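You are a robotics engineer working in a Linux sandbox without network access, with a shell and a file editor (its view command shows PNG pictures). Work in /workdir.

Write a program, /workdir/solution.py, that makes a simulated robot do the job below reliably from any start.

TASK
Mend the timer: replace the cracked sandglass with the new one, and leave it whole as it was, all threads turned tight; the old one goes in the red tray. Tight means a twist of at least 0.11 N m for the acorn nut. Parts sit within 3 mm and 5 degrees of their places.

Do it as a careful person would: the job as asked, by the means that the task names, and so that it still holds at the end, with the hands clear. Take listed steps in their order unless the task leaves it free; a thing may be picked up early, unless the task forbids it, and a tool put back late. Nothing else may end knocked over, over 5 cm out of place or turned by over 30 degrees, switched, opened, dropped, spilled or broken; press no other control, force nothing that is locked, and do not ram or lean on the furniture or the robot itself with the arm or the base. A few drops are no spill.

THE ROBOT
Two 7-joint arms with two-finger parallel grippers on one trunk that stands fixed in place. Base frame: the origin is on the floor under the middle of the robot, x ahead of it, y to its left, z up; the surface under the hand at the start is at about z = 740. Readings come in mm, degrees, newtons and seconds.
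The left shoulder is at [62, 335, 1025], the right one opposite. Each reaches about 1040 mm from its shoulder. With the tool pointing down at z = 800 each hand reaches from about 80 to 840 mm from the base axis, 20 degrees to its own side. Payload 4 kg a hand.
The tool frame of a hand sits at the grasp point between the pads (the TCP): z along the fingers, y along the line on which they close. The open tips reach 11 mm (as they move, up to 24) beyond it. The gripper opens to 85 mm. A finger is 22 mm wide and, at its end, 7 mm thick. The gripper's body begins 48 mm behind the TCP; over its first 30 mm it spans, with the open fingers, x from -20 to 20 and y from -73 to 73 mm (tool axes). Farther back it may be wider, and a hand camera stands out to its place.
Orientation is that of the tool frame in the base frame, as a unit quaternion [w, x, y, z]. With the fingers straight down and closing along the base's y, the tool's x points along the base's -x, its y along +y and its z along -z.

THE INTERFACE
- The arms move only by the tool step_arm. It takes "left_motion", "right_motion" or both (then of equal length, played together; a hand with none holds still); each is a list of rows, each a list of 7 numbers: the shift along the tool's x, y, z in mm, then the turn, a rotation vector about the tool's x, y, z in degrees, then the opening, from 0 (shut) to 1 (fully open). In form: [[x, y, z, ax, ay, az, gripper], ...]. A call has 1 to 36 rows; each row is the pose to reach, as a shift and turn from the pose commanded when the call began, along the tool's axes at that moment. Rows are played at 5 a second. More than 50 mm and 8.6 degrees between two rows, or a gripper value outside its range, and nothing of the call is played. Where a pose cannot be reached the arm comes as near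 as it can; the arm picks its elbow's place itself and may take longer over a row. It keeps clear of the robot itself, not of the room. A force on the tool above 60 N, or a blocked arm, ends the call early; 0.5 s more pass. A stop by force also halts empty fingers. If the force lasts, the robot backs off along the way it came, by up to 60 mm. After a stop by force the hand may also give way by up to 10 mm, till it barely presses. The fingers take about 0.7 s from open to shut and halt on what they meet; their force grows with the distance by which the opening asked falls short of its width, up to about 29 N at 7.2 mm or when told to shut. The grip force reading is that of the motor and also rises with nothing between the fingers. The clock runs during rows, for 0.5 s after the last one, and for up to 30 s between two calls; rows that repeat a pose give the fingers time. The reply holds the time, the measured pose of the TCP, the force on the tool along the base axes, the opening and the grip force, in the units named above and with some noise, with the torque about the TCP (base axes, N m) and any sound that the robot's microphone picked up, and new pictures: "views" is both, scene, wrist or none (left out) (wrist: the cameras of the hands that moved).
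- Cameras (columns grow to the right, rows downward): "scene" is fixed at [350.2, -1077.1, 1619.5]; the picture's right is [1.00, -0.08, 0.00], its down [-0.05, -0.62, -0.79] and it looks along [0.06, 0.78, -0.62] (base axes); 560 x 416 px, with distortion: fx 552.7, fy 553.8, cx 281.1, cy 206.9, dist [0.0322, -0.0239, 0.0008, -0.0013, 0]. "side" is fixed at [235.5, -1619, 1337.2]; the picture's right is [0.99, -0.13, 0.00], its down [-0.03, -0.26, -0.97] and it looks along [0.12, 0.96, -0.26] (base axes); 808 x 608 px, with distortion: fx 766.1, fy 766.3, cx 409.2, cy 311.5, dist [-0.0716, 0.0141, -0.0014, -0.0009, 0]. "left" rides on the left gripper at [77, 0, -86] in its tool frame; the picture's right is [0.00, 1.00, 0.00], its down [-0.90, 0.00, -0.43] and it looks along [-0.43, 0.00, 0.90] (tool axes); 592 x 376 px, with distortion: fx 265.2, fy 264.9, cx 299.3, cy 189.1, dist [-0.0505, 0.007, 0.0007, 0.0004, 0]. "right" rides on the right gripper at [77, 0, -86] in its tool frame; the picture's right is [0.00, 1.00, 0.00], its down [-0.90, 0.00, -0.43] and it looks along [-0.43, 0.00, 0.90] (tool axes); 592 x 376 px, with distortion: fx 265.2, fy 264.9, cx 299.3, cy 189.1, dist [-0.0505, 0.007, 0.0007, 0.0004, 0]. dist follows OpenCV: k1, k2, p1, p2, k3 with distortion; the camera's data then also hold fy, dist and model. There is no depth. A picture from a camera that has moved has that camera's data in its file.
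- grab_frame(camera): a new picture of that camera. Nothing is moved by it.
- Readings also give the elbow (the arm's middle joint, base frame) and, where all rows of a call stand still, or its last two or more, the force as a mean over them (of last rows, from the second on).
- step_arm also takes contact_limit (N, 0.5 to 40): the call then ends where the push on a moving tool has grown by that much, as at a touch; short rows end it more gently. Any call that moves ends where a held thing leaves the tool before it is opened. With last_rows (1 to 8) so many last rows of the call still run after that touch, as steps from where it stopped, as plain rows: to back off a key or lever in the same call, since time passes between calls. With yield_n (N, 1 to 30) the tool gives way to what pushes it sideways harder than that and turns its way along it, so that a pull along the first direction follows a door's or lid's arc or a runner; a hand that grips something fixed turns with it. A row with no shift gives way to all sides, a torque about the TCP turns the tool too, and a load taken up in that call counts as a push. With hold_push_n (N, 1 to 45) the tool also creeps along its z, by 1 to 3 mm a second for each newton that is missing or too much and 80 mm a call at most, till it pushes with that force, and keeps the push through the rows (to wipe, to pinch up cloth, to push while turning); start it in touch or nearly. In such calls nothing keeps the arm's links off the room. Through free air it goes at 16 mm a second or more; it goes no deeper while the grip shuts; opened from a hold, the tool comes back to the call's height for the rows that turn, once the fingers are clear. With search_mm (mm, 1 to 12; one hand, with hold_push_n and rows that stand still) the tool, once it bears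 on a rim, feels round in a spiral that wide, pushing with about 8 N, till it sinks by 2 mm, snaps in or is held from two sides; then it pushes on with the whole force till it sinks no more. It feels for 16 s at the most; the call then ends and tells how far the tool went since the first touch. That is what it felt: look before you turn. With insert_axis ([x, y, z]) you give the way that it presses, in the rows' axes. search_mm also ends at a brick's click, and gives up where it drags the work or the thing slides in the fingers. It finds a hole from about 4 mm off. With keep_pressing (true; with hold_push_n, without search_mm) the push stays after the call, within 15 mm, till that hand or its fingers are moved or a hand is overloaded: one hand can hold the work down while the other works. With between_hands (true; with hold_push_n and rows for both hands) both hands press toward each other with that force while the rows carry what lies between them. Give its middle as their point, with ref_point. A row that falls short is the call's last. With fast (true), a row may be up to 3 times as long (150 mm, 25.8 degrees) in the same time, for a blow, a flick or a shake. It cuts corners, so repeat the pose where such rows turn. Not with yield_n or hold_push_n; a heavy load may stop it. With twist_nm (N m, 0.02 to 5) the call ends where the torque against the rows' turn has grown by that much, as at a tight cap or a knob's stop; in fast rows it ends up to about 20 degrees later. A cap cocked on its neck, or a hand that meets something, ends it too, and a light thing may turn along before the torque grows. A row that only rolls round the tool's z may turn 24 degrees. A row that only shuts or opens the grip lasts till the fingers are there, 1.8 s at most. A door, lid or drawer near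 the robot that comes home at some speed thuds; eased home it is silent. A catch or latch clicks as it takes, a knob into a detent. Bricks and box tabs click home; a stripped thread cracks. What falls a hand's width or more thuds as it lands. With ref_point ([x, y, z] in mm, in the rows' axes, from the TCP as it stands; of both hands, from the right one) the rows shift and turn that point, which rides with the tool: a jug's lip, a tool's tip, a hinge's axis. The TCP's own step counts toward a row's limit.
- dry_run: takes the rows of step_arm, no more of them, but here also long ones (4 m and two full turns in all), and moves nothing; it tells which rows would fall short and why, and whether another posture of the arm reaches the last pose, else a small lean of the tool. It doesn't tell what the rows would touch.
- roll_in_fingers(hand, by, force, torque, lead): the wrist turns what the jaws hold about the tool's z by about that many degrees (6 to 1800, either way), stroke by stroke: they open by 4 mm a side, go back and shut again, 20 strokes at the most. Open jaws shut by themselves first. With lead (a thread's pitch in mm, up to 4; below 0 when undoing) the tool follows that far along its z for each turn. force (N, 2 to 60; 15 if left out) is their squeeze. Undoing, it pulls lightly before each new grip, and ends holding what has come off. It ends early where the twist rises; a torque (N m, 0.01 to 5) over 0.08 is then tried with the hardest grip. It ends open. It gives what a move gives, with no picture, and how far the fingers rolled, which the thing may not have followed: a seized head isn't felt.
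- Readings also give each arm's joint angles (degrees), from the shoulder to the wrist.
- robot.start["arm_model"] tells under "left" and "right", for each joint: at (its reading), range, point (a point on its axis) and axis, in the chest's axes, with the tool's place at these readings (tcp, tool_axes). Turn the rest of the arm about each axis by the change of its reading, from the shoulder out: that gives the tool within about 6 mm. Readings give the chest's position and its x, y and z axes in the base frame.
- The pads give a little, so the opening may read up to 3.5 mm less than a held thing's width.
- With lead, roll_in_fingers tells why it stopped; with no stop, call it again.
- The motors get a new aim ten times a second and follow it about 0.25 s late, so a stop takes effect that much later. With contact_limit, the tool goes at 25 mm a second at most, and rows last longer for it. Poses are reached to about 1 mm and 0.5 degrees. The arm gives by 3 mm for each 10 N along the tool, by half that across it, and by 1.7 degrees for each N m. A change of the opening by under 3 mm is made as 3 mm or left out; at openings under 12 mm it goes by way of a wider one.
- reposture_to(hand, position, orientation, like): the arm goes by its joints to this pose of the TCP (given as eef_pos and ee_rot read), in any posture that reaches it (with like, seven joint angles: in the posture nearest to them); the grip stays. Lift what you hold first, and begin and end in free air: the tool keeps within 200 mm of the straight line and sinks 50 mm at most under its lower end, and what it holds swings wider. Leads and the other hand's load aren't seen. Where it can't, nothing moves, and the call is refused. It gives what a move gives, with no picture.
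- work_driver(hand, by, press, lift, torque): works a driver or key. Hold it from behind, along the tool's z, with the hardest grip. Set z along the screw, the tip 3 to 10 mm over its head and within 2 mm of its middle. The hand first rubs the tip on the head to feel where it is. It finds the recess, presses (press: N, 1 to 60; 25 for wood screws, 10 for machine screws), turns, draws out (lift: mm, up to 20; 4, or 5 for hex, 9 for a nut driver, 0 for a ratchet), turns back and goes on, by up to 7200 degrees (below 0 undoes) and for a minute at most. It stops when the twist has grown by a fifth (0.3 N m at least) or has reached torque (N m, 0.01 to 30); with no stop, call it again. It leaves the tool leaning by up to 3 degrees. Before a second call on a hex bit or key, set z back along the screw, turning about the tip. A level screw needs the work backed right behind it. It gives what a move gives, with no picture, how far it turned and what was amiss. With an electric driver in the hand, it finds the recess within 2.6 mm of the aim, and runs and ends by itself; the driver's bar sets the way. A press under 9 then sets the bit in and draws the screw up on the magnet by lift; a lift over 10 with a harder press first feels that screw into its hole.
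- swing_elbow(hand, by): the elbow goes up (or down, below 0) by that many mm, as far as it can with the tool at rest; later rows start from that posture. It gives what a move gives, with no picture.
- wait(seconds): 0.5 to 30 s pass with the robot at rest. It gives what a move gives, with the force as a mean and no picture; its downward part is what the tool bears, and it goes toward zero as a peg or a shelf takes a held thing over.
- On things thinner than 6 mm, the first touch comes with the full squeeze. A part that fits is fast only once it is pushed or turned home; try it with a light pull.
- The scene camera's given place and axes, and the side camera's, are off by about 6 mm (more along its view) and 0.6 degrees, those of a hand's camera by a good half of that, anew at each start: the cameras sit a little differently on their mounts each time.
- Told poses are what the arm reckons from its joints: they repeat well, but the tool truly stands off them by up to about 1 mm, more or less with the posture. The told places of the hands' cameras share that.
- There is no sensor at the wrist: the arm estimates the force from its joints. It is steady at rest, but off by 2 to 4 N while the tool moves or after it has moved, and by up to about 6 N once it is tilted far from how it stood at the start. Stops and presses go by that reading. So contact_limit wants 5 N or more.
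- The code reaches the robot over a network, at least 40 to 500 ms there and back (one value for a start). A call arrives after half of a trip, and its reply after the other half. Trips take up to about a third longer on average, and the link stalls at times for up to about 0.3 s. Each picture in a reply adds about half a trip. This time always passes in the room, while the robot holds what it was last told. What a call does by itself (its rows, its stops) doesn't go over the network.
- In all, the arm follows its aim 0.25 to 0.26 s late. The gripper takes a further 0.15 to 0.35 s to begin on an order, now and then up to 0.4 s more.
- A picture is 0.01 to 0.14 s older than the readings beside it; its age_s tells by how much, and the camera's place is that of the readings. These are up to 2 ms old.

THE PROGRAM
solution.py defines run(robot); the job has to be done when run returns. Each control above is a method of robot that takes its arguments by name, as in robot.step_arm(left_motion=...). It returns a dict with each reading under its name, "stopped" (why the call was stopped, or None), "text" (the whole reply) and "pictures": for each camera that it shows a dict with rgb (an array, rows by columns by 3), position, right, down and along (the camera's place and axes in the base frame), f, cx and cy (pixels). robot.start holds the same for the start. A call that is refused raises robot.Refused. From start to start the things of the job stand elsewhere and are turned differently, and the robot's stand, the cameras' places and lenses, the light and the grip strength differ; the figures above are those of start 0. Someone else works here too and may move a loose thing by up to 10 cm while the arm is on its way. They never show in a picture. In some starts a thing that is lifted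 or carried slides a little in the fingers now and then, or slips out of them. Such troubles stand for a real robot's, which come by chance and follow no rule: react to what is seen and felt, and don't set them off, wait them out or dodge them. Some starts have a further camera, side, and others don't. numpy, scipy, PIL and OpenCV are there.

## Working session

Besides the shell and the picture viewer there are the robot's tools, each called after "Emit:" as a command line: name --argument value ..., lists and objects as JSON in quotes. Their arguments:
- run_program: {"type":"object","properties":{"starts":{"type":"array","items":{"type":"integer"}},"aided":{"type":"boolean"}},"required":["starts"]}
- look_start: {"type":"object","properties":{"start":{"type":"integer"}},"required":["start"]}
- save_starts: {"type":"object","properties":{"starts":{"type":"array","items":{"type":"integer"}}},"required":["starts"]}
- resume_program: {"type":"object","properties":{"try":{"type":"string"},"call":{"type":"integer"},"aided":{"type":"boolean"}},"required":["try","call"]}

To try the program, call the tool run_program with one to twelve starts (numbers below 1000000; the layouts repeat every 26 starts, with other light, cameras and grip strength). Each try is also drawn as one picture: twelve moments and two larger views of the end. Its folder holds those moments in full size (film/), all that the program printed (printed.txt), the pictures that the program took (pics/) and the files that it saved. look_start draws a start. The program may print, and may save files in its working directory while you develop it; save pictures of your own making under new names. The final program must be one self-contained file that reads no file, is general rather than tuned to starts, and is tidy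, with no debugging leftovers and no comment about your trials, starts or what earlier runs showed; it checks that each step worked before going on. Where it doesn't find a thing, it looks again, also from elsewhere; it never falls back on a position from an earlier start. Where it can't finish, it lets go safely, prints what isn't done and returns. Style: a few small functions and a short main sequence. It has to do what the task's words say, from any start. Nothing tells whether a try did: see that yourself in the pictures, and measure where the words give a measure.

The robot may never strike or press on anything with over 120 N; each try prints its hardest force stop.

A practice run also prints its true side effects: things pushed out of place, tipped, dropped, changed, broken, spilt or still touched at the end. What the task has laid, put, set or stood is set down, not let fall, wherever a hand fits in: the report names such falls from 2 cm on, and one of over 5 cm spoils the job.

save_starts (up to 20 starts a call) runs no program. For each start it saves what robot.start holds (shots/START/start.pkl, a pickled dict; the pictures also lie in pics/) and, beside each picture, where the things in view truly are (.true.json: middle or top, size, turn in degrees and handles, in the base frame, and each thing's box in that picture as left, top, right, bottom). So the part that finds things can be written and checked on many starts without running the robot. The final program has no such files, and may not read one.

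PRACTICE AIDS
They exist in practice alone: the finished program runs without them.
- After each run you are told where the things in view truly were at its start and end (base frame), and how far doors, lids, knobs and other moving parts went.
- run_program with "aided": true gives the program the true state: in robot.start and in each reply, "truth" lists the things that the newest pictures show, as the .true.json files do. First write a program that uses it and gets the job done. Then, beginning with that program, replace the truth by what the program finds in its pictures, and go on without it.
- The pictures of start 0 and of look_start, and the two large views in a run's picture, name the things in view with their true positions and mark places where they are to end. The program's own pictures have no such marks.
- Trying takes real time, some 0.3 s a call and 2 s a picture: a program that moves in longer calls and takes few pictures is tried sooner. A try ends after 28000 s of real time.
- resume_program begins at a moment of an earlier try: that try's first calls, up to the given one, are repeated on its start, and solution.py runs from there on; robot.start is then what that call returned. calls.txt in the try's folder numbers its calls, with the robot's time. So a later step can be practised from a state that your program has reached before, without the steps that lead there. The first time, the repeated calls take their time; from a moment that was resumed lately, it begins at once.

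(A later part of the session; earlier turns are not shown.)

Emit:
run_program --starts '[30,57,58,24,44,0,1,2,3,7,8,10]' --aided true

```text
start 30: the program ran to its end; ended at 1365 s after 624 calls; force stops 0; side effects: none; picture: runs/015_start30/film.png
truly, at the start (base frame, mm): sand timer frame middle [599.0, 76.0, 823.0], turned -100.0 degrees; new sandglass middle [329.0, 328.0, 765.0], turned -99.0 degrees; timer top plate middle [599.0, 76.0, 904.0], turned -100.0 degrees; acorn nut middle [649.0, 67.0, 909.0], turned -100.0 degrees; acorn nut middle [583.0, 123.0, 909.0], turned -100.0 degrees; acorn nut middle [567.0, 38.0, 909.0], turned -100.0 degrees; cracked sandglass middle [599.0, 76.0, 823.0], turned -100.0 degrees; red tray top [437.0, -210.0, 744.0], turned -107.0 degrees; glass board middle [487.0, 255.0, 744.0], turned -88.0 degrees; red tray middle [437.0, -210.0, 755.0], turned -107.0 degrees
truly, at the end (base frame, mm): sand timer frame middle [592.0, 67.0, 823.0], turned -107.0 degrees; new sandglass middle [592.0, 67.0, 823.0], turned -72.0 degrees; timer top plate middle [591.0, 67.0, 904.0], turned -107.0 degrees; acorn nut middle [640.0, 52.0, 909.0], turned -97.0 degrees; acorn nut middle [581.0, 116.0, 909.0], turned 108.0 degrees; acorn nut middle [555.0, 33.0, 909.0], turned 86.0 degrees; cracked sandglass middle [439.0, -213.0, 809.0], turned -85.0 degrees; red tray top [437.0, -210.0, 744.0], turned -107.0 degrees; glass board middle [487.0, 255.0, 744.0], turned -88.0 degrees
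stand_new_glass: the new sandglass has moved
stand_new_glass: the new sandglass has moved
screw_on: the acorn nut has moved
The timer is mended.

start 57: the program ran to its end; ended at 1306 s after 619 calls; force stops 0; side effects: none; picture: runs/015_start57/film.png
truly, at the start (base frame, mm): sand timer frame middle [377.0, 19.0, 823.0], turned -143.0 degrees; new sandglass middle [328.0, 310.0, 765.0], turned 84.0 degrees; timer top plate middle [377.0, 20.0, 904.0], turned -143.0 degrees; acorn nut middle [407.0, -21.0, 909.0], turned -143.0 degrees; acorn nut middle [396.0, 65.0, 909.0], turned -143.0 degrees; acorn nut middle [327.0, 13.0, 909.0], turned -143.0 degrees; cracked sandglass middle [377.0, 19.0, 823.0], turned -143.0 degrees; red tray top [469.0, -237.0, 744.0], turned -90.0 degrees; red tray middle [469.0, -237.0, 755.0], turned -90.0 degrees; glass board middle [482.0, 259.0, 744.0], turned -94.0 degrees
truly, at the end (base frame, mm): sand timer frame middle [377.0, 19.0, 823.0], turned -144.0 degrees; new sandglass middle [378.0, 19.0, 823.0], turned -133.0 degrees; timer top plate middle [378.0, 19.0, 904.0], turned -144.0 degrees; acorn nut middle [407.0, -21.0, 909.0], turned -67.0 degrees; acorn nut middle [397.0, 65.0, 909.0], turned -80.0 degrees; acorn nut middle [327.0, 14.0, 909.0], turned -85.0 degrees; cracked sandglass middle [470.0, -234.0, 809.0], turned 156.0 degrees; red tray top [469.0, -237.0, 744.0], turned -90.0 degrees; glass board middle [482.0, 259.0, 744.0], turned -94.0 degrees; sand timer leaflet middle [803.0, 9.0, 873.0], turned -86.0 degrees
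return_timer: the hand does not get to the timer
The timer is mended.

start 58: the program ran to its end; ended at 1468 s after 662 calls; force stops 0; side effects: none; picture: runs/015_start58/film.png
truly, at the start (base frame, mm): sand timer frame middle [510.0, -5.0, 823.0], turned -70.0 degrees; new sandglass middle [375.0, 209.0, 765.0], turned -90.0 degrees; timer top plate middle [510.0, -5.0, 904.0], turned -70.0 degrees; acorn nut middle [557.0, 12.0, 909.0], turned -70.0 degrees; acorn nut middle [472.0, 27.0, 909.0], turned -70.0 degrees; acorn nut middle [502.0, -54.0, 909.0], turned -70.0 degrees; cracked sandglass middle [510.0, -5.0, 823.0], turned -70.0 degrees; red tray top [533.0, -250.0, 744.0], turned -80.0 degrees; red tray middle [533.0, -250.0, 755.0], turned -80.0 degrees
truly, at the end (base frame, mm): sand timer frame middle [510.0, -6.0, 823.0], turned -76.0 degrees; new sandglass middle [510.0, -6.0, 823.0], turned -112.0 degrees; timer top plate middle [511.0, -6.0, 904.0], turned -76.0 degrees; acorn nut middle [559.0, 6.0, 909.0], turned -97.0 degrees; acorn nut middle [475.0, 30.0, 909.0], turned -42.0 degrees; acorn nut middle [497.0, -54.0, 909.0], turned -73.0 degrees; cracked sandglass middle [533.0, -251.0, 809.0], turned -81.0 degrees; red tray top [533.0, -250.0, 744.0], turned -80.0 degrees; glass board middle [529.0, 195.0, 744.0], turned -83.0 degrees
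stand_new_glass: the new sandglass has moved
stand_new_glass: the new sandglass has moved
stand_new_glass: the new sandglass has moved
stand_new_glass: the new sandglass has moved
stand_new_glass: the new sandglass has moved
stand_new_glass: the new sandglass has moved
stand_new_glass: the new sandglass has moved
The timer is mended.

start 24: the program ran to its end; ended at 1509 s after 635 calls; force stops 0; side effects: none; picture: runs/015_start24/film.png
truly, at the start (base frame, mm): sand timer frame middle [692.0, 113.0, 823.0], turned -118.0 degrees; new sandglass middle [619.0, 334.0, 813.0], turned -120.0 degrees; timer top plate middle [692.0, 113.0, 904.0], turned -118.0 degrees; acorn nut middle [736.0, 90.0, 909.0], turned -118.0 degrees; acorn nut middle [690.0, 163.0, 909.0], turned -118.0 degrees; acorn nut middle [650.0, 87.0, 909.0], turned -118.0 degrees; cracked sandglass middle [692.0, 113.0, 823.0], turned -118.0 degrees; red tray top [574.0, -109.0, 744.0], turned -120.0 degrees; red tray middle [574.0, -109.0, 755.0], turned -120.0 degrees; glass board middle [565.0, 352.0, 744.0], turned -95.0 degrees
truly, at the end (base frame, mm): sand timer frame middle [741.0, 185.0, 823.0], turned -9.0 degrees; new sandglass middle [741.0, 185.0, 823.0], turned -11.0 degrees; timer top plate middle [741.0, 185.0, 904.0], turned -9.0 degrees; acorn nut middle [779.0, 153.0, 909.0], turned 118.0 degrees; acorn nut middle [749.0, 234.0, 909.0], turned -58.0 degrees; acorn nut middle [694.0, 167.0, 909.0], turned -122.0 degrees; cracked sandglass middle [572.0, -111.0, 809.0], turned 177.0 degrees; red tray top [574.0, -109.0, 744.0], turned -120.0 degrees; red tray middle [574.0, -109.0, 755.0], turned -120.0 degrees; glass board middle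 [565.0, 352.0, 744.0], turned -95.0 degrees
screw_on: the acorn nut has moved
screw_on: the acorn nut slipped out of the fingers
The timer is mended.

start 44: the program ran to its end; ended at 1340 s after 544 calls; force stops 0; side effects: none; picture: runs/015_start44/film.png
truly, at the start (base frame, mm): sand timer frame middle [627.0, 154.0, 823.0], turned -69.0 degrees; new sandglass middle [385.0, 380.0, 765.0], turned -103.0 degrees; timer top plate middle [627.0, 154.0, 904.0], turned -69.0 degrees; acorn nut middle [674.0, 171.0, 909.0], turned -69.0 degrees; acorn nut middle [589.0, 186.0, 909.0], turned -69.0 degrees; acorn nut middle [619.0, 105.0, 909.0], turned -69.0 degrees; cracked sandglass middle [627.0, 154.0, 823.0], turned -69.0 degrees; red tray top [538.0, -145.0, 744.0], turned -76.0 degrees; red tray middle [538.0, -145.0, 755.0], turned -76.0 degrees
truly, at the end (base frame, mm): sand timer frame middle [631.0, 156.0, 823.0], turned -76.0 degrees; new sandglass middle [631.0, 156.0, 823.0], turned -96.0 degrees; timer top plate middle [632.0, 156.0, 904.0], turned -76.0 degrees; acorn nut middle [680.0, 168.0, 909.0], turned -41.0 degrees; acorn nut middle [596.0, 192.0, 909.0], turned 101.0 degrees; acorn nut middle [618.0, 108.0, 909.0], turned -37.0 degrees; cracked sandglass middle [536.0, -146.0, 809.0], turned -73.0 degrees; red tray top [538.0, -145.0, 744.0], turned -76.0 degrees; red tray middle [538.0, -145.0, 755.0], turned -76.0 degrees; glass board middle [539.0, 340.0, 744.0], turned -96.0 degrees
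stand_new_glass: the new sandglass slipped out of the fingers
The timer is mended.

start 0: the program ran to its end; ended at 650 s after 316 calls; force stops 0; side effects: none; picture: runs/015_start0/film.png
truly, at the start (base frame, mm): sand timer frame middle [346.0, -36.0, 823.0], turned -133.0 degrees; new sandglass middle [542.0, 189.0, 813.0], turned 55.0 degrees; timer top plate middle [346.0, -36.0, 904.0], turned -133.0 degrees; acorn nut middle [382.0, -71.0, 909.0], turned -133.0 degrees; acorn nut middle [357.0, 12.0, 909.0], turned -133.0 degrees; acorn nut middle [298.0, -51.0, 909.0], turned -133.0 degrees; cracked sandglass middle [346.0, -36.0, 823.0], turned -133.0 degrees; red tray top [473.0, -296.0, 744.0], turned -90.0 degrees; red tray middle [473.0, -296.0, 755.0], turned -90.0 degrees; glass board middle [492.0, 192.0, 744.0], turned -80.0 degrees
truly, at the end (base frame, mm): sand timer frame middle [390.0, 52.0, 823.0], turned 22.0 degrees; new sandglass middle [543.0, 190.0, 813.0], turned 55.0 degrees; timer top plate middle [390.0, 52.0, 904.0], turned 22.0 degrees; acorn nut middle [371.0, 99.0, 909.0], turned 98.0 degrees; acorn nut middle [360.0, 13.0, 915.0], turned 165.0 degrees; acorn nut middle [440.0, 46.0, 909.0], turned 22.0 degrees; cracked sandglass middle [390.0, 52.0, 823.0], turned 25.0 degrees; red tray top [473.0, -296.0, 744.0], turned -90.0 degrees; glass board middle [492.0, 193.0, 744.0], turned -80.0 degrees; red tray middle [473.0, -296.0, 755.0], turned -90.0 degrees
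unscrew: injected slip
unscrew: the nut is not between the fingers
unscrew: the hand does not get to the acorn nut
unscrew: the hand does not get to the nut
The timer is mended.

start 1: the program ran to its end; ended at 299 s after 144 calls; force stops 0; side effects: none; picture: runs/015_start1/film.png
truly, at the start (base frame, mm): sand timer frame middle [536.0, 79.0, 823.0], turned -121.0 degrees; new sandglass middle [529.0, 286.0, 813.0], turned -68.0 degrees; timer top plate middle [535.0, 79.0, 904.0], turned -121.0 degrees; acorn nut middle [579.0, 53.0, 909.0], turned -121.0 degrees; acorn nut middle [536.0, 129.0, 909.0], turned -121.0 degrees; acorn nut middle [492.0, 54.0, 909.0], turned -121.0 degrees; cracked sandglass middle [536.0, 79.0, 823.0], turned -121.0 degrees; red tray top [573.0, -187.0, 744.0], turned -67.0 degrees; red tray middle [573.0, -187.0, 755.0], turned -67.0 degrees
truly, at the end (base frame, mm): sand timer frame middle [528.0, 83.0, 823.0], turned -125.0 degrees; new sandglass middle [529.0, 286.0, 813.0], turned -68.0 degrees; timer top plate middle [528.0, 84.0, 904.0], turned -125.0 degrees; acorn nut middle [569.0, 54.0, 909.0], turned -125.0 degrees; acorn nut middle [514.0, -4.0, 750.0], turned 27.0 degrees; acorn nut middle [483.0, 63.0, 909.0], turned -125.0 degrees; cracked sandglass middle [528.0, 83.0, 823.0], turned -125.0 degrees; red tray top [573.0, -187.0, 744.0], turned -67.0 degrees; glass board middle [555.0, 280.0, 744.0], turned -102.0 degrees
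unscrew: injected slip
unscrew: something is in the way to the acorn nut
unscrew: something is in the way to the acorn nut
unscrew: something is in the way to the acorn nut
unscrew: something is in the way to the acorn nut
unscrew: something is in the way to the acorn nut
unscrew: something is in the way to the acorn nut
unscrew: something is in the way to the acorn nut
Not done: unscrew, remove plate, discard old glass, insert new glass, replace plate, screw on, return timer

start 2: the program ran to its end; ended at 464 s after 218 calls; force stops 0; side effects: none; picture: runs/015_start2/film.png
truly, at the start (base frame, mm): sand timer frame middle [545.0, 87.0, 823.0], turned -110.0 degrees; new sandglass middle [477.0, 292.0, 813.0], turned -132.0 degrees; timer top plate middle [545.0, 87.0, 904.0], turned -110.0 degrees; acorn nut middle [592.0, 70.0, 909.0], turned -110.0 degrees; acorn nut middle [536.0, 136.0, 909.0], turned -110.0 degrees; acorn nut middle [507.0, 55.0, 909.0], turned -110.0 degrees; cracked sandglass middle [545.0, 87.0, 823.0], turned -110.0 degrees; red tray top [486.0, -148.0, 744.0], turned -71.0 degrees; red tray middle [486.0, -148.0, 755.0], turned -71.0 degrees; glass board middle [544.0, 300.0, 744.0], turned -116.0 degrees
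truly, at the end (base frame, mm): sand timer frame middle [546.0, 88.0, 823.0], turned -110.0 degrees; new sandglass middle [477.0, 292.0, 813.0], turned -132.0 degrees; timer top plate middle [546.0, 88.0, 904.0], turned -110.0 degrees; acorn nut middle [593.0, 71.0, 909.0], turned -110.0 degrees; acorn nut middle [537.0, 137.0, 909.0], turned 22.0 degrees; acorn nut middle [508.0, 55.0, 909.0], turned -110.0 degrees; cracked sandglass middle [545.0, 87.0, 823.0], turned -109.0 degrees; red tray top [486.0, -148.0, 744.0], turned -71.0 degrees; glass board middle [544.0, 300.0, 744.0], turned -116.0 degrees; red tray middle [486.0, -148.0, 755.0], turned -71.0 degrees
screw_on: injected slip
The timer is mended.

start 3: the program ran to its end; ended at 410 s after 170 calls; force stops 0; side effects: none; picture: runs/015_start3/film.png
truly, at the start (base frame, mm): sand timer frame middle [545.0, 46.0, 823.0], turned -142.0 degrees; new sandglass middle [419.0, 290.0, 813.0], turned 127.0 degrees; timer top plate middle [545.0, 46.0, 904.0], turned -142.0 degrees; acorn nut middle [576.0, 7.0, 909.0], turned -142.0 degrees; acorn nut middle [563.0, 93.0, 909.0], turned -142.0 degrees; acorn nut middle [496.0, 39.0, 909.0], turned -142.0 degrees; cracked sandglass middle [545.0, 46.0, 823.0], turned -142.0 degrees; red tray top [448.0, -200.0, 744.0], turned -80.0 degrees; glass board middle [485.0, 319.0, 744.0], turned -107.0 degrees; red tray middle [448.0, -200.0, 755.0], turned -80.0 degrees
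truly, at the end (base frame, mm): sand timer frame middle [549.0, 54.0, 823.0], turned -146.0 degrees; new sandglass middle [419.0, 290.0, 813.0], turned 127.0 degrees; timer top plate middle [549.0, 54.0, 904.0], turned -146.0 degrees; acorn nut middle [577.0, 12.0, 909.0], turned -146.0 degrees; acorn nut middle [571.0, 99.0, 909.0], turned -110.0 degrees; acorn nut middle [499.0, 50.0, 909.0], turned -146.0 degrees; cracked sandglass middle [549.0, 54.0, 823.0], turned -146.0 degrees; red tray top [448.0, -200.0, 744.0], turned -80.0 degrees; glass board middle [485.0, 319.0, 744.0], turned -107.0 degrees; sand timer leaflet middle [795.0, 198.0, 873.0], turned -95.0 degrees
screw_on: injected slip
The timer is mended.

start 7: the program ran to its end; ended at 1331 s after 646 calls; force stops 0; side effects: timer nut is still touched; picture: runs/015_start7/film.png
truly, at the start (base frame, mm): sand timer frame middle [517.0, 45.0, 823.0], turned -116.0 degrees; new sandglass middle [667.0, 301.0, 813.0], turned -147.0 degrees; timer top plate middle [516.0, 45.0, 904.0], turned -116.0 degrees; acorn nut middle [562.0, 23.0, 909.0], turned -116.0 degrees; acorn nut middle [513.0, 94.0, 909.0], turned -116.0 degrees; acorn nut middle [475.0, 17.0, 909.0], turned -116.0 degrees; cracked sandglass middle [517.0, 45.0, 823.0], turned -116.0 degrees; red tray top [607.0, -206.0, 744.0], turned -110.0 degrees; red tray middle [607.0, -206.0, 755.0], turned -110.0 degrees
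truly, at the end (base frame, mm): sand timer frame middle [510.0, 36.0, 823.0], turned -111.0 degrees; new sandglass middle [510.0, 35.0, 823.0], turned 103.0 degrees; timer top plate middle [510.0, 36.0, 904.0], turned -112.0 degrees; acorn nut middle [488.0, 299.0, 751.0], turned -107.0 degrees; acorn nut middle [607.0, 203.0, 755.0], turned 3.0 degrees; acorn nut middle [532.0, 232.0, 751.0], turned -115.0 degrees; cracked sandglass middle [621.0, -211.0, 809.0], turned -72.0 degrees; red tray top [607.0, -206.0, 744.0], turned -110.0 degrees; glass board middle [641.0, 314.0, 744.0], turned -85.0 degrees; sand timer leaflet middle [977.0, 158.0, 873.0], turned -78.0 degrees; red tray middle [607.0, -206.0, 755.0], turned -110.0 degrees
remove_plate: injected slip
screw_on: the acorn nut does not go into its place
screw_on: something is under the acorn nut
screw_on: something is under the acorn nut
screw_on: something is under the acorn nut
screw_on: something is under the acorn nut
screw_on: something is under the acorn nut
screw_on: something is under the acorn nut
screw_on: something is under the acorn nut
let_go: something is under the acorn nut
let_go: something is under the acorn nut
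let_go: something is under the acorn nut
let_go: something is under the acorn nut
let_go: something is under the acorn nut
let_go: something is under the acorn nut
let_go: something is under the acorn nut
let_go: something is under the acorn nut
Not done: screw on, return timer

start 8: the program ran to its end; ended at 1253 s after 545 calls; force stops 0; side effects: none; picture: runs/015_start8/film.png
truly, at the start (base frame, mm): sand timer frame middle [603.0, 142.0, 823.0], turned -110.0 degrees; new sandglass middle [463.0, 398.0, 813.0], turned -96.0 degrees; timer top plate middle [602.0, 143.0, 904.0], turned -110.0 degrees; acorn nut middle [650.0, 125.0, 909.0], turned -110.0 degrees; acorn nut middle [594.0, 192.0, 909.0], turned -110.0 degrees; acorn nut middle [564.0, 110.0, 909.0], turned -110.0 degrees; cracked sandglass middle [603.0, 142.0, 823.0], turned -110.0 degrees; red tray top [519.0, -70.0, 744.0], turned -105.0 degrees; red tray middle [519.0, -70.0, 755.0], turned -105.0 degrees
truly, at the end (base frame, mm): sand timer frame middle [604.0, 139.0, 823.0], turned -113.0 degrees; new sandglass middle [604.0, 139.0, 823.0], turned 150.0 degrees; timer top plate middle [603.0, 139.0, 904.0], turned -113.0 degrees; acorn nut middle [650.0, 120.0, 909.0], turned -72.0 degrees; acorn nut middle [598.0, 189.0, 909.0], turned -89.0 degrees; acorn nut middle [564.0, 109.0, 909.0], turned -82.0 degrees; cracked sandglass middle [517.0, -69.0, 809.0], turned 169.0 degrees; red tray top [519.0, -70.0, 744.0], turned -105.0 degrees; red tray middle [519.0, -70.0, 755.0], turned -105.0 degrees
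remove_plate: injected slip
The timer is mended.

start 10: the program ran to its end; ended at 512 s after 205 calls; force stops 0; side effects: none; picture: runs/015_start10/film.png
truly, at the start (base frame, mm): sand timer frame middle [575.0, 24.0, 823.0], turned -77.0 degrees; new sandglass middle [423.0, 218.0, 813.0], turned -141.0 degrees; timer top plate middle [575.0, 24.0, 904.0], turned -77.0 degrees; acorn nut middle [624.0, 35.0, 909.0], turned -77.0 degrees; acorn nut middle [541.0, 60.0, 909.0], turned -77.0 degrees; acorn nut middle [561.0, -24.0, 909.0], turned -77.0 degrees; cracked sandglass middle [575.0, 24.0, 823.0], turned -77.0 degrees; red tray top [473.0, -257.0, 744.0], turned -86.0 degrees; red tray middle [473.0, -257.0, 755.0], turned -86.0 degrees; glass board middle [441.0, 218.0, 744.0], turned -97.0 degrees
truly, at the end (base frame, mm): sand timer frame middle [575.0, 19.0, 823.0], turned -73.0 degrees; new sandglass middle [460.0, 226.0, 813.0], turned -141.0 degrees; timer top plate middle [575.0, 19.0, 904.0], turned -73.0 degrees; acorn nut middle [623.0, 34.0, 909.0], turned -73.0 degrees; acorn nut middle [538.0, 53.0, 909.0], turned -73.0 degrees; acorn nut middle [568.0, -13.0, 909.0], turned 50.0 degrees; cracked sandglass middle [575.0, 19.0, 823.0], turned -73.0 degrees; red tray top [473.0, -257.0, 744.0], turned -86.0 degrees; glass board middle [480.0, 226.0, 744.0], turned -96.0 degrees
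unscrew: injected slip
unscrew: the fingers did not close on the part
unscrew: the fingers did not close on the part
unscrew: the fingers did not close on the part
unscrew: the fingers did not close on the part
unscrew: the fingers did not close on the part
unscrew: the fingers did not close on the part
unscrew: the fingers did not close on the part
Not done: unscrew, remove plate, discard old glass, insert new glass, replace plate, screw on, return timer
```

```bash
cd /workdir; grep -n "" runs/015_start58/log.txt | sed -n 1,90p | cut -c1-220
```

```text
1:3 == calibrate_camera 2
2:21  find timer 3 0 >0.30 3.9s True [511.1  -3.8 740.1   0.    0.   50.8] m 0.40 err [1.1 1.2 0.1] tilt 0 dyaw 0.8
3:28  #4 spot timer [511.3  -4.  740.2  50.7] m 0.77 err [1.3 1.  0.2] tilt 0 dyaw 0.7 hand [511.1  -3.9 964.7] 45 -0 j3 -26.7
4:30 mount [-2.9  1.9  2.5 -1.2  2.8  2.6] 0.82
5:34 mount [-4.1  0.9  1.9 -1.2  3.1  2.7] 0.71
6:38 mount [-3.6  0.7  1.8 -1.2  1.8  6. ] 0.69
7:41 mount [-3.5  0.8  2.  -0.9  1.   9. ] 0.72
8:41 == find_parts 39
9:41  find tray 3 0 >0.30 1.1s True [ 533.5 -248.5  740.     0.     0.   -79.2] m 0.64 err [0.5 1.5 0. ] tilt 0
10:41  find new sandglass 3 0 >0.30 2.3s True [413.5 209.7 765.9  90.    0.  269.4] m 0.65 err [-0.5  1.1  0.9] tilt 90
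11:41 == stand_new_glass 43
12:50  #9 spot new sandglass [413.  208.4 765.9 269.6] m 0.59 err [-1.  -0.4  0.9] tilt 90 hand [335.6 211.2 965.4] 143 0 j3 10.5
13:50   room new sandglass 19 0 -> -5
14:50   room new sandglass 199 0 -> 30
15:50   room new sandglass 19 30.0 -> -5
16:50   room new sandglass 199 30.0 -> -24
17:50  take new sandglass wrist 199 lean 0 lies True
18:60  find new sandglass 1 0 >0.55 1.8s False
19:77  find new sandglass 3 0 >0.30 0.5s True [413.8 209.5 765.6  90.    0.  269.4] m 0.84 err [-0.2  0.9  0.6] tilt 90
20:77  #13 spot new sandglass [413.8 209.5 765.6 269.4] m 0.25 err [-0.2  0.9  0.6] tilt 90 hand [ 454.3  415.3 1130.7] 78 0 j3 20.4
21:77 !! stand_new_glass: the new sandglass has moved
22:86  #14 spot new sandglass [412.9 208.5 765.6 269.7] m 0.59 err [-1.1 -0.2  0.6] tilt 90 hand [334.6 209.7 965.2] 143 -0 j3 -1.7
23:86   room new sandglass 19 0 -> -5
24:86   room new sandglass 199 0 -> 30
25:86   room new sandglass 19 30.0 -> -5
26:86   room new sandglass 199 30.0 -> -24
27:86  take new sandglass wrist 199 lean 0 lies True
28:96  find new sandglass 1 0 >0.55 1.3s False
29:112  find new sandglass 3 0 >0.30 3.0s True [413.3 209.5 766.3  90.    0.  269.4] m 0.68 err [-0.7  0.9  1.3] tilt 90
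30:112  #18 spot new sandglass [413.3 209.5 766.3 269.4] m 0.30 err [-0.7  0.9  1.3] tilt 90 hand [ 490.4  329.4 1130.5] 90 0 j3 -12.1
31:112 !! stand_new_glass: the new sandglass has moved
32:124  #19 spot new sandglass [413.1 208.5 766.3 269.6] m 0.57 err [-0.9 -0.3  1.3] tilt 90 hand [335.7 211.  964.8] 143 0 j3 -3.9
33:124   room new sandglass 19 0 -> -5
34:124   room new sandglass 199 0 -> 30
35:124   room new sandglass 19 30.0 -> -5
36:124   room new sandglass 199 30.0 -> -24
37:124  take new sandglass wrist 199 lean 0 lies True
38:133  find new sandglass 1 0 >0.55 1.6s False
39:150  find new sandglass 3 0 >0.30 0.6s True [413.7 209.7 765.8  90.    0.  269.6] m 0.75 err [-0.3  1.   0.8] tilt 90
40:150  #23 spot new sandglass [413.7 209.7 765.8 269.6] m 0.24 err [-0.3  1.   0.8] tilt 90 hand [ 525.4  415.3 1130.5] 79 0 j3 -8.1
41:150 !! stand_new_glass: the new sandglass has moved
42:159  #24 spot new sandglass [413.1 208.6 765.8 269.7] m 0.57 err [-0.9 -0.1  0.8] tilt 90 hand [335.  211.7 966. ] 143 -0 j3 -4.7
43:159   room new sandglass 19 0 -> -5
44:159   room new sandglass 199 0 -> 30
45:159   room new sandglass 19 30.0 -> -5
46:159   room new sandglass 199 30.0 -> -24
47:159  take new sandglass wrist 199 lean 0 lies True
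48:169  find new sandglass 1 0 >0.55 1.2s False
49:185  find new sandglass 3 0 >0.30 2.1s True [413.5 209.5 765.7  90.    0.  269.7] m 0.69 err [-0.5  0.7  0.7] tilt 90
50:185  #28 spot new sandglass [413.5 209.5 765.7 269.7] m 0.30 err [-0.5  0.7  0.7] tilt 90 hand [ 438.8  380.3 1130.3] 82 0 j3 -2.8
51:185 !! stand_new_glass: the new sandglass has moved
52:195  #29 spot new sandglass [413.1 208.6 765.6 269.7] m 0.59 err [-0.9 -0.2  0.6] tilt 90 hand [336.6 211.2 965. ] 143 -0 j3 -4.2
53:195   room new sandglass 19 0 -> -5
54:195   room new sandglass 199 0 -> 30
55:195   room new sandglass 19 30.0 -> -5
56:195   room new sandglass 199 30.0 -> -24
57:195  take new sandglass wrist 199 lean 0 lies True
58:205  find new sandglass 1 0 >0.55 1.3s False
59:222  find new sandglass 3 0 >0.30 2.2s True [413.4 209.5 766.   90.    0.  269.3] m 0.67 err [-0.6  1.   1. ] tilt 90
60:222  #33 spot new sandglass [413.4 209.5 766.  269.3] m 0.26 err [-0.6  1.   1. ] tilt 90 hand [ 525.8  344.7 1130.7] 88 0 j3 18.0
61:222 !! stand_new_glass: the new sandglass has moved
62:233  #34 spot new sandglass [412.9 208.4 765.9 269.7] m 0.57 err [-1.1 -0.4  0.9] tilt 90 hand [334.5 209.6 964.3] 143 -0 j3 -3.6
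63:233   room new sandglass 19 0 -> -5
64:233   room new sandglass 199 0 -> 30
65:233   room new sandglass 19 30.0 -> -5
66:233   room new sandglass 199 30.0 -> -24
67:233  take new sandglass wrist 199 lean 0 lies True
68:242  find new sandglass 1 0 >0.55 1.2s False
69:259  find new sandglass 3 0 >0.30 0.5s True [413.9 209.6 765.8  90.    0.  269.6] m 0.78 err [-0.1  0.9  0.8] tilt 90
70:259  #38 spot new sandglass [413.9 209.6 765.8 269.6] m 0.20 err [-0.1  0.9  0.8] tilt 90 hand [ 491.1  430.  1131. ] 77 0 j3 -3.7
71:259 !! stand_new_glass: the new sandglass has moved
72:268  #39 spot new sandglass [412.5 208.4 765.7 269.7] m 0.57 err [-1.5 -0.4  0.7] tilt 90 hand [335.9 210.7 964.7] 143 -0 j3 -4.4
73:268   room new sandglass 19 0 -> -5
74:268   room new sandglass 199 0 -> 30
75:268   room new sandglass 19 30.0 -> -5
76:268   room new sandglass 199 30.0 -> -24
77:268  take new sandglass wrist 199 lean 0 lies True
78:278  find new sandglass 1 0 >0.55 1.6s False
79:294  find new sandglass 3 0 >0.30 2.7s True [413.5 209.2 765.9  90.    0.  269.2] m 0.75 err [-0.5  0.7  0.9] tilt 90
80:294  #43 spot new sandglass [413.5 209.2 765.9 269.2] m 0.20 err [-0.5  0.7  0.9] tilt 90 hand [ 453.9  345.4 1131.3] 88 0 j3 -6.5
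81:294 !! stand_new_glass: the new sandglass has moved
82:305  #44 spot new sandglass [413.  208.6 765.8 269.7] m 0.60 err [-1.  -0.3  0.8] tilt 90 hand [334.7 210.6 966.5] 143 -0 j3 -4.2
83:305   room new sandglass 19 0 -> -5
84:305   room new sandglass 199 0 -> 30
85:305   room new sandglass 19 30.0 -> -5
86:305   room new sandglass 199 30.0 -> -24
87:305  take new sandglass wrist 199 lean 0 lies True
88:315  find new sandglass 1 0 >0.55 1.2s False
89:315  #45 spot new sandglass [413.  209.3 765.7 269.4] m 0.33 err [-1.   0.7  0.7] tilt 90 hand [335.1 209.8 819.2] 203 0 j3 -0.7
90:322  #46 held new sandglass [75.6  0.2  3.8] [765.2  92.   -0.3] m 0.49 err [-3.2 -0.2 -1.1] tilt 90
```

```bash
cd /workdir; cat runs/015_start24/log.txt | grep -v zfit | cut -c1-200 | head -150
```

```text
4 == calibrate_camera 3
24  find timer 3 0 >0.30 0.7s True [692.6 114.6 738.8   0.    0.    2.5] m 0.72 err [ 0.6  1.6 -1.2] tilt 0 dyaw 0.5
28  #4 spot timer [692.9 114.1 738.9   2.3] m 0.72 err [ 0.9  1.1 -1.1] tilt 0 dyaw 0.3 hand [690.8 113.3 965.8] 45 0 j3 -17.5
30 mount [ 1.4  1.3 -3.1 -1.6 -0.8 -0.5] 0.69
34 mount [ 1.3  0.2 -3.6 -1.7 -0.6 -0.5] 0.75
38 mount [ 1.7  0.3 -3.6 -1.3 -1.4  1.7] 0.74
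42 mount [ 1.3  0.1 -3.4 -2.1 -0.6  2.5] 0.72
42 == find_parts 36
42  find tray 3 0 >0.30 0.3s True [ 574.9 -109.   740.     0.     0.    59.7] m 0.92 err [ 0.9 -0.   0. ] tilt 0
42  find new sandglass 3 0 >0.30 0.6s True [619.9 334.7 774.5   0.    0.    0. ] m 0.87 err [0.9 0.7 0.5] tilt 0
42 == stand_new_glass 37
42 == draw_timer_near 37
49  #9 spot timer [691.7 113.7 740.    2. ] m 0.77 err [-0.3  0.7 -0. ] tilt 0 dyaw -0.0 hand [691.5 113.6 964.9] 171 0 j3 7.4
49   room timer 171 0 -> 12
49  take timer wrist 171 lean 0 lies False
57  #10 held timer [ -2.   -0.4 186.7] [739.9   0.1   0. ] m 0.91 err [-0.2  0.7 -0.1] tilt 0 dyaw 0.1
62  #11 held timer [ -3.5  -0.4 186.4] [781.3   0.3   0.4] m 0.90 err [-0.5  0.7  0.3] tilt 0 dyaw 0.1
68    stop [661.5, 123.0, 927.2] [1.5, -0.1, -7.5] stopped in row 14 (left hand): the force on the tool changed by as much as was asked; the commanded pose now l 
72 == unscrew 102
76  #12 spot timer [662.2 122.9 739.7   2.2] m 0.65 err [ 0.2 -0.1 -0.3] tilt 0 dyaw 0.2 hand [660.9 174.2 964.6] 36 -0 j3 -21.0
79  #13 spot timer [662.3 122.9 739.7   2.1] m 0.64 err [ 0.3 -0.1 -0.3] tilt 0 dyaw 0.1 hand [660.3 172.6 947.1] 36 -0 j3 -20.7
81  #14 spot timer [662.4 122.9 739.5   2.3] m 0.67 err [ 0.4 -0.1 -0.5] tilt 0 dyaw 0.3 hand [659.9 172.3 923. ] 36 -0 j3 -20.6
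98  #15 spot timer [662.4 122.9 739.6   2.1] m 0.65 err [-0.6 -0.1 -0.4] tilt 0 dyaw 0.1 hand [660.8 172.6 924.7] 36 -0 j3 -64.3
115  #16 spot timer [662.4 123.  739.5   2.2] m 0.68 err [-0.6 -0.  -0.5] tilt 0 dyaw 0.2 hand [660.9 173.3 925.5] 36 -0 j3 -60.7
131  #17 spot timer [662.5 122.8 739.7   2.1] m 0.71 err [-0.5 -0.2 -0.3] tilt 0 dyaw 0.1 hand [660.5 172.8 925.1] 36 0 j3 -65.7
148  #18 spot timer [662.5 122.9 739.5   2.2] m 0.68 err [-0.5 -0.1 -0.5] tilt 0 dyaw 0.2 hand [660.7 173.2 926.4] 36 0 j3 -63.8
162  #19 spot timer [662.4 122.7 739.6   2.2] m 0.65 err [-0.6 -0.3 -0.4] tilt 0 dyaw 0.2 hand [661.1 173.2 928. ] 36 0 j3 -60.3
178  #20 spot timer [662.8 123.1 739.8   1.8] m 0.71 err [-0.2  0.1 -0.2] tilt 0 dyaw -0.2 hand [660.8 172.6 928.3] 36 0 j3 -65.7
194  #21 spot timer [662.6 123.  739.5   1.9] m 0.69 err [-0.4 -0.  -0.5] tilt 0 dyaw -0.1 hand [661.3 173.3 929.7] 36 0 j3 -65.2
215  #22 held acorn nut [ 0.   0.1 14.5] [790.6   0.2  -0.3] m 0.95 err [0.5 0.2 1.1] tilt 0
220    stop [512.3, 7.5, 766.3] [-0.1, -0.9, -0.8] stopped in row 13 (left hand): the force on the tool changed by as much as was asked; the commanded pose now l 
225 == unscrew 328
229  #23 spot timer [663.  123.2 739.7   1.8] m 0.72 err [ 0.   0.2 -0.3] tilt 0 dyaw -0.2 hand [620.4  96.8 964. ] 36 -0 j3 1.5
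231  #24 spot timer [663.2 123.3 739.6   1.9] m 0.76 err [ 0.2  0.3 -0.4] tilt 0 dyaw -0.1 hand [620.   96.8 945.3] 36 -0 j3 1.3
233  #25 spot timer [663.1 123.  740.    1.7] m 0.68 err [ 0.1  0.  -0. ] tilt 0 dyaw -0.3 hand [620.3  96.7 922.5] 36 -0 j3 1.0
250  #26 spot timer [663.2 123.1 739.9   1.7] m 0.71 err [ 0.2  0.1 -0.1] tilt 0 dyaw -0.3 hand [621.2  96.7 924.2] 36 0 j3 -61.5
266  #27 spot timer [663.1 122.6 739.7   1.9] m 0.78 err [ 0.1 -0.4 -0.3] tilt 0 dyaw -0.1 hand [621.1  97.7 924.9] 36 0 j3 -66.9
283  #28 spot timer [663.  122.4 739.9   2. ] m 0.78 err [ 0.  -0.6 -0.1] tilt 0 dyaw -0.0 hand [620.4  96.2 925.4] 36 0 j3 -63.5
297  #29 spot timer [663.  122.6 739.8   2. ] m 0.81 err [-0.  -0.4 -0.2] tilt 0 dyaw -0.0 hand [620.8  96.6 926.4] 36 -0 j3 -68.5
312  #30 spot timer [662.5 122.4 739.9   2.5] m 0.78 err [ 0.5  0.4 -0.1] tilt 0 dyaw -0.5 hand [619.9  96.  926.9] 36 0 j3 -63.3
328  #31 spot timer [662.5 122.  739.8   2.4] m 0.78 err [ 0.5 -0.  -0.2] tilt 0 dyaw -0.6 hand [620.3  96.2 927.6] 36 -0 j3 -68.4
345  #32 spot timer [661.7 122.  739.8   2.6] m 0.80 err [ 0.7 -0.  -0.2] tilt 0 dyaw -0.4 hand [621.3  95.4 929.6] 36 0 j3 -66.6
365  #33 held acorn nut [-0.  -0.  13.7] [791.7  -0.   -0. ] m 0.95 err [0.5 0.8 1.2] tilt 0
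371    stop [507.9, 231.2, 765.2] [-0.7, 0.1, -0.9] stopped in row 13 (left hand): the force on the tool changed by as much as was asked; the commanded pose now l 
375 == unscrew 524
380  #34 spot timer [661.4 122.2 739.6   2.7] m 0.84 err [ 0.4  0.2 -0.4] tilt 0 dyaw -0.3 hand [705.2 100.3 964.6] 36 0 j3 0.5
382  #35 spot timer [661.2 122.  739.7   2.7] m 0.75 err [ 0.2 -0.  -0.3] tilt 0 dyaw -0.3 hand [705.7  99.1 945. ] 36 0 j3 0.1
384  #36 spot timer [661.2 122.4 739.9   2.6] m 0.81 err [ 0.2  0.4 -0.1] tilt 0 dyaw -0.4 hand [705.6  98.8 923.6] 36 0 j3 -0.1
402  #37 spot timer [661.2 122.3 740.    2.7] m 0.84 err [0.2 0.3 0. ] tilt 0 dyaw -0.3 hand [705.5 100.  924.5] 36 -0 j3 -32.2
418  #38 spot timer [661.3 122.2 739.8   2.7] m 0.80 err [ 0.3  0.2 -0.2] tilt 0 dyaw -0.3 hand [706.2  99.2 925.2] 36 0 j3 -30.8
434  #39 spot timer [661.6 122.3 739.8   2.7] m 0.80 err [ 0.6  0.3 -0.2] tilt 0 dyaw -0.3 hand [706.1  99.5 926.3] 36 0 j3 -30.5
449  #40 spot timer [661.4 122.  739.9   2.7] m 0.84 err [ 0.4 -0.  -0.1] tilt 0 dyaw -0.3 hand [705.6  99.1 926.8] 36 -0 j3 -29.8
465  #41 spot timer [661.4 121.9 740.    2.7] m 0.86 err [ 0.4 -0.1  0. ] tilt 0 dyaw -0.3 hand [706.3  99.5 927.5] 36 0 j3 -33.4
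482  #42 spot timer [661.6 121.6 739.8   1.8] m 0.79 err [ 0.6 -0.4 -0.2] tilt 0 dyaw -0.2 hand [705.4  99.4 927.6] 36 -0 j3 -33.3
500  #43 spot timer [661.7 120.9 739.7   2. ] m 0.76 err [-0.3 -0.1 -0.3] tilt 0 dyaw -0.0 hand [706.5  98.1 928.9] 36 0 j3 -33.1
522  #44 held acorn nut [-0.1 -0.1 13.8] [790.8  -0.2   0.5] m 0.95 err [-0.2 -0.1  0.3] tilt 1
527    stop [484.5, 52.1, 765.2] [1.1, -0.3, 0.0] stopped in row 13 (left hand): the force on the tool changed by as much as was asked; the commanded pose now l 
532 == remove_plate 706
534  #45 spot timer [661.8 121.  740.    1.4] m 0.55 err [-0.2 -0.  -0. ] tilt 0 dyaw -0.6 hand [662.2 121.6 964.7] 171 0 j3 0.6
534  take top plate wrist 171 lean 0 lies False
542  #46 held top plate [-0.3  0.  37.4] [888.3  -0.4  -0.1] m 0.90 err [0.1 0.  0.8] tilt 0 dyaw -1.6
553  #47 held top plate [-0.3 -0.2 37.6] [783.6  -0.2   0.3] m 0.97 err [0.  0.4 0.1] tilt 0 dyaw -0.5
559    stop [620.6, 535.9, 781.9] [1.4, -0.8, -2.0] stopped in row 14 (left hand): the force on the tool changed by as much as was asked; the commanded pose now l 
563 == discard_old_glass 733
567  #48 spot timer [661.8 121.6 739.9   1.5] m 0.81 err [-0.2  0.6 -0.1] tilt 0 dyaw -0.5 hand [661.1 120.4 963.5] 230 -0 j3 12.6
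567  take old sandglass wrist 231 lean -25 lies False
572  #49 spot timer [661.5 121.5 740.    1.5] m 0.84 err [-0.5  0.5  0. ] tilt 0 dyaw -0.5 hand [661.3 122.6 926.2] 231 -25 j3 23.6
579  #50 held old sandglass [-39.4   0.1  83.8] [783.5  -0.4   0. ] m 0.97 err [-1.  -0.3 -0.5] tilt 0
588  #51 held old sandglass [-40.6   0.4  87.2] [939.9   0.6  -3. ] m 0.82 err [-0.1  1.2 -5.2] tilt 2
588  #51 spot tray [ 574.4 -107.9  740.    59.5] m 0.95 err [0.4 1.1 0. ] tilt 0 hand [ 575.4 -109.7 1036.1] 180 -25 j3 -2.9
590  #52 held old sandglass [-40.2   1.   89. ] [808.8  -0.1  -1.7] m 0.79 err [-0.1  2.6 -5.2] tilt 2
597    stop [580.4, -111.3, 863.0] [0.4, 0.6, 0.7] stopped in row 17 (left hand): the force on the tool changed by as much as was asked; the commanded pose now l 
600  #53 spot tray [ 574.5 -108.1  740.    59.4] m 0.96 err [0.5 0.9 0. ] tilt 0 hand [ 579.8 -111.2  965. ] 180 -21 j3 -2.9
600 == insert_new_glass 765
604  #54 spot new sandglass [618.2 334.8 773.2   0. ] m 0.93 err [-0.8  0.8 -0.8] tilt 0 hand [619.8 334.6 964.2] 210 0 j3 14.8
604   room new sandglass 210 0 -> 28
604  take new sandglass wrist 210 lean 0 lies False
610  #55 spot new sandglass [618.5 334.6 773.2   0. ] m 0.92 err [-0.5  0.6 -0.8] tilt 0 hand [618.5 335.3 914.9] 210 -0 j3 14.3
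617  #56 held new sandglass [ 0.9  0.2 91.4] [773.7   0.3  -0.3] m 0.94 err [-0.2  0.  -0.3] tilt 0
625  #57 held new sandglass [ 0.5  0.1 91.3] [943.2  -0.1  -0.2] m 0.89 err [-0.5 -0.1 -0.8] tilt 0
625  #57 spot timer [661.2 121.3 739.8   1.6] m 0.85 err [-0.8  0.3 -0.2] tilt 0 dyaw -0.4 hand [ 599.1  223.8 1034.5] 223 0 j3 16.0
630  #58 held new sandglass [ 1.9 -0.2 91.3] [803.9   0.1  -0.3] m 0.93 err [ 0.1  0.4 -0.1] tilt 0
630  #58 spot timer [661.6 121.6 739.8   1.5] m 0.82 err [-0.4  0.6 -0.2] tilt 0 dyaw -0.5 hand [659.8 121.1 895.2] 231 -0 j3 14.1
632  #59 held new sandglass [ 0.6 -0.3 91.3] [794.2  -0.1   0.2] m 0.92 err [-0.5  0.1  0.2] tilt 1
632  #59 spot timer [661.7 121.5 739.8   1.5] m 0.87 err [-0.3  0.5 -0.2] tilt 0 dyaw -0.5 hand [661.7 120.6 885.5] 231 0 j3 13.8
638  #60 held new sandglass [ 0.8 -0.3 91.3] [783.6   0.1  -0.3] m 0.90 err [ 0.1  0.2 -0.4] tilt 0
643 == replace_plate 803
646  #61 spot top plate [620.1 536.5 744.   50.7] m 0.95 err [-0.9  0.5  0.5] tilt 0 dyaw -0.3 hand [619.8 536.8 963.3] 180 0 j3 11.6
646   room top plate 180 0 -> 35
646  take top plate wrist 180 lean 0 lies False
654  #62 spot top plate [620.3 536.2 744.   50.6] m 0.89 err [-0.7  0.2  0.5] tilt 0 dyaw -0.4 hand [619.9 535.8 831.3] 180 -0 j3 10.5
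661  #63 held top plate [-0.2 -0.5 38.2] [744.1  -0.1   0. ] m 0.99 err [-0.8  0.6 -0.4] tilt 0 dyaw -0.4
674  #64 held top plate [-0.5 -0.6 37.7] [924.8   0.1   0.2] m 0.93 err [0.5 0.1 0.3] tilt 0 dyaw -0.7
674  #64 spot timer [662.2 121.4 739.8   1.5] m 0.76 err [ 0.2  0.4 -0.2] tilt 0 dyaw -0.5 hand [605.7  15.3 962.5] 182 0 j3 -0.9
678  #65 held top plate [-0.1 -0.3 37.8] [919.4   0.2   0.1] m 0.93 err [ 0.4  0.3 -0.1] tilt 0 dyaw -0.4
678  #65 spot timer [662.2 121.4 739.8   1.5] m 0.11 err [ 0.2  0.4 -0.2] tilt 0 dyaw -0.5 hand [662.3 120.  957.2] 171 0 j3 -1.0
680  #66 held top plate [-0.  -0.3 37.5] [910.   -0.2  -0. ] m 0.91 err [0.4 0.4 0.5] tilt 0 dyaw -0.7
680  #66 spot timer [662.2 121.4 739.8   1.5] m 0.11 err [ 0.2  0.4 -0.2] tilt 0 dyaw -0.5 hand [662.2 121.2 947.5] 171 -0 j3 -1.2
687    stop [662.6, 121.1, 925.8] [0.7, -1.4, -0.5] stopped in row 25 (left hand): the force on the tool changed by as much as was asked; the commanded pose now l 
688  #67 held top plate [-0.4 -0.2 37.6] [888.2  -0.3  -0.2] m 0.88 err [0.2 0.5 0.7] tilt 0 dyaw -1.6
691 == screw_on 843
696  #68 spot acorn nut [ 512.8    7.8  750.5 -164.7] m 0.92 err [0.8 0.8 0. ] tilt 0 hand [513.    7.3 965.1] 73 0 j3 -27.9
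696   room acorn nut 73 0 -> 8
696  take acorn nut wrist 73 lean 0 lies False
705  #69 spot acorn nut [ 512.3    7.7  750.5 -164.7] m 0.93 err [0.3 0.7 0. ] tilt 0 hand [512.6   8.5 815.5] 73 0 j3 -24.8
711  #70 held acorn nut [ 0.7  0.2 14.5] [750.5   0.    0. ] m 0.91 err [0.3 0.6 0. ] tilt 0
725  #71 held acorn nut [ 0.7  0.2 13.7] [951.2   0.    0. ] m 0.87 err [-0.4  0.4  0.7] tilt 0
725  #71 spot timer [662.2 121.4 739.8   1.9] m 0.75 err [ 0.2  0.4 -0.2] tilt 0 dyaw -0.1 hand [661.7 121.6 964.9] 310 0 j3 26.9
729  #72 held acorn nut [ 0.7  0.2 14.7] [929.7   0.    0. ] m 0.85 err [0.5 0.4 0.2] tilt 0
729  #72 spot timer [661.8 121.1 739.7   1.9] m 0.83 err [-0.2  0.1 -0.3] tilt 0 dyaw -0.1 hand [661.6 170.6 944.4] 305 0 j3 28.9
730  #73 held acorn nut [ 0.7  0.2 14.2] [920.5   0.    0. ] m 0.88 err [0.1 0.3 0. ] tilt 0
730  find timer 1 0 >0.55 0.5s False
742  #74 held acorn nut [ 0.7  0.2 14.5] [1114.4   -0.3    0. ] m 0.91 err [-0.3 -0.  -0.1] tilt 0
746  #75 held acorn nut [ 0.7  0.2 14.3] [1115.7   -0.    -0.1] m 0.95 err [-0.4  0.8  0.2] tilt 0
749  #76 held acorn nut [ 0.7  0.2 13.8] [1116.3   -0.     0.3] m 0.95 err [-0.5  0.4  0.8] tilt 0
749  find timer 3 0 >0.30 0.4s True [663.1 121.2 738.7   0.    0.    1.6] m 0.86 err [ 1.1  0.2 -1.3] tilt 0 dyaw -0.4
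749  #76 spot timer [663.1 121.2 738.7   1.6] m 0.95 err [ 1.1  0.2 -1.3] tilt 0 dyaw -0.4 hand [ 453.7  415.1 1130.1] 78 0 j3 -5.2
758    stop [662.0, 173.3, 928.9] [0.4, 1.7, -4.5] stopped in row 8 (left hand): the force on the tool changed by as much as was asked; the commanded pose now li 
762  #77 held acorn nut [ 0.7  0.2 12.7] [917.8   0.2   0.2] m 0.82 err [-0.4  0.6  1.3] tilt 0
774  #78 held acorn nut [ 0.7  0.2 12.8] [952.7  -0.3   0.1] m 0.95 err [-0.5  1.4  1.2] tilt 1
774  #78 spot timer [662.9 124.  739.7   1. ] m 0.78 err [-0.1 -0.  -0.3] tilt 0 dyaw -1.0 hand [663.5 120.7 965.5] 309 0 j3 63.9
777  #79 held acorn nut [ 0.7  0.2 12.4] [931.1   0.    0.3] m 0.89 err [-0.4  1.7  1.6] tilt 1
777  #79 spot timer [662.6 123.7 739.7   0.9] m 0.83 err [-0.4 -0.3 -0.3] tilt 0 dyaw -1.1 hand [661.7 174.  943.5] 305 0 j3 63.0
779  #80 held acorn nut [ 0.7  0.2 11.6] [920.5   0.2  -0.3] m 0.72 err [-0.1  1.   2. ] tilt 0
779  find timer 1 0 >0.55 0.5s False
791  #81 held acorn nut [ 0.7  0.2 12. ] [1118.2   -0.1   -0. ] m 0.95 err [-1.1  0.5  2.7] tilt 0
795  #82 held acorn nut [ 0.7  0.2 12.3] [1117.6   -0.2    0.1] m 0.90 err [ 0.5 -1.   2.1] tilt 1
798  #83 held acorn nut [ 0.7  0.2 12.4] [1116.9   -0.1    0.2] m 0.88 err [-0.9 -0.5  1.4] tilt 0
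798  find timer 3 0 >0.30 0.5s True [663.7 124.  739.9   0.    0.    1.4] m 0.79 err [ 0.7  0.  -0.1] tilt 0 dyaw -0.6
798  #83 spot timer [663.7 124.  739.9   1.4] m 0.88 err [ 0.7  0.  -0.1] tilt 0 dyaw -0.6 hand [ 489.3  330.2 1129.3] 90 0 j3 36.4
810  #84 held acorn nut [ 0.7  0.2 11.7] [916.1  -0.2  -0.1] m 0.75 err [-1.2  0.6  2.6] tilt 0
822  #85 held acorn nut [ 0.7  0.2 11.4] [952.8   0.1   0.1] m 0.81 err [-0.6  1.6  2.3] tilt 0
822  #85 spot timer [663.9 125.7 739.7   1.7] m 0.84 err [-0.1 -0.3 -0.3] tilt 0 dyaw -0.3 hand [663.5 123.9 964.2] 309 0 j3 66.4
825  #86 held acorn nut [ 0.7  0.2 11.3] [929.9   0.2  -0.1] m 0.80 err [-0.7  1.9  2.4] tilt 0
825  #86 spot timer [663.4 125.5 740.    1.8] m 0.75 err [-0.6 -0.5 -0. ] tilt 0 dyaw -0.2 hand [662.4 174.1 941.2] 305 -0 j3 67.1
827  #87 held acorn nut [ 0.7  0.2 11.3] [921.   -0.1   0.3] m 0.69 err [0.  2.1 2.5] tilt 1
827  find timer 1 0 >0.55 0.5s False
839  #88 held acorn nut [ 0.7  0.2 11.1] [1118.2    0.    -0.1] m 0.93 err [-2.1  0.6  2.7] tilt 0
843  #89 held acorn nut [ 0.7  0.2 11.9] [1118.7   -0.     0. ] m 0.90 err [ 0.  -0.4  1.2] tilt 0
846  #90 held acorn nut [ 0.7  0.2 11.9] [1118.3   -0.2   -0.1] m 0.95 err [-0.6 -0.9  1.8] tilt 0
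846  find timer 3 0 >0.30 0.4s True [664.  125.5 739.5   0.    0.    1.8] m 0.94 err [-0.  -0.5 -0.5] tilt 0 dyaw -0.2
846  #90 spot timer [664.  125.5 739.5   1.8] m 0.95 err [-0.  -0.5 -0.5] tilt 0 dyaw -0.2 hand [ 525.6  415.8 1130.2] 79 -0 j3 39.4
854    stop [662.4, 177.2, 930.0] [-0.7, 0.3, -0.1] stopped in row 7 (left hand): the force on the tool changed by as much as was asked; the commanded pose now li 
858  #91 held acorn nut [ 0.7  0.2 11.3] [916.6   0.3  -0.3] m 0.76 err [-1.2  1.3  2.1] tilt 0
870  #92 held acorn nut [ 0.8  0.2 17.8] [946.8  -0.1   0.1] m 0.88 err [ 1.  -1.  -1.7] tilt 0
870  find timer 1 0 >0.55 0.8s False
881  #93 held acorn nut [ 0.8  0.2 21.5] [1109.   -0.    0.] m 0.76 err [ 2.   0.5 -2.5] tilt 0
885  #94 held acorn nut [ 0.8  0.2 21.3] [1107.8    0.1   -0.2] m 0.90 err [-0.1  2.2 -2.7] tilt 0
888  #95 held acorn nut [ 0.8  0.2 21.6] [1108.8   -0.     0.3] m 0.88 err [-0.2  2.5 -2.7] tilt 0
888  find timer 3 0 >0.30 0.5s True [710.6 197.1 739.9   0.    0.   -9.7] m 0.76 err [ 0.6 -0.9 -0.1] tilt 0 dyaw 0.3
```

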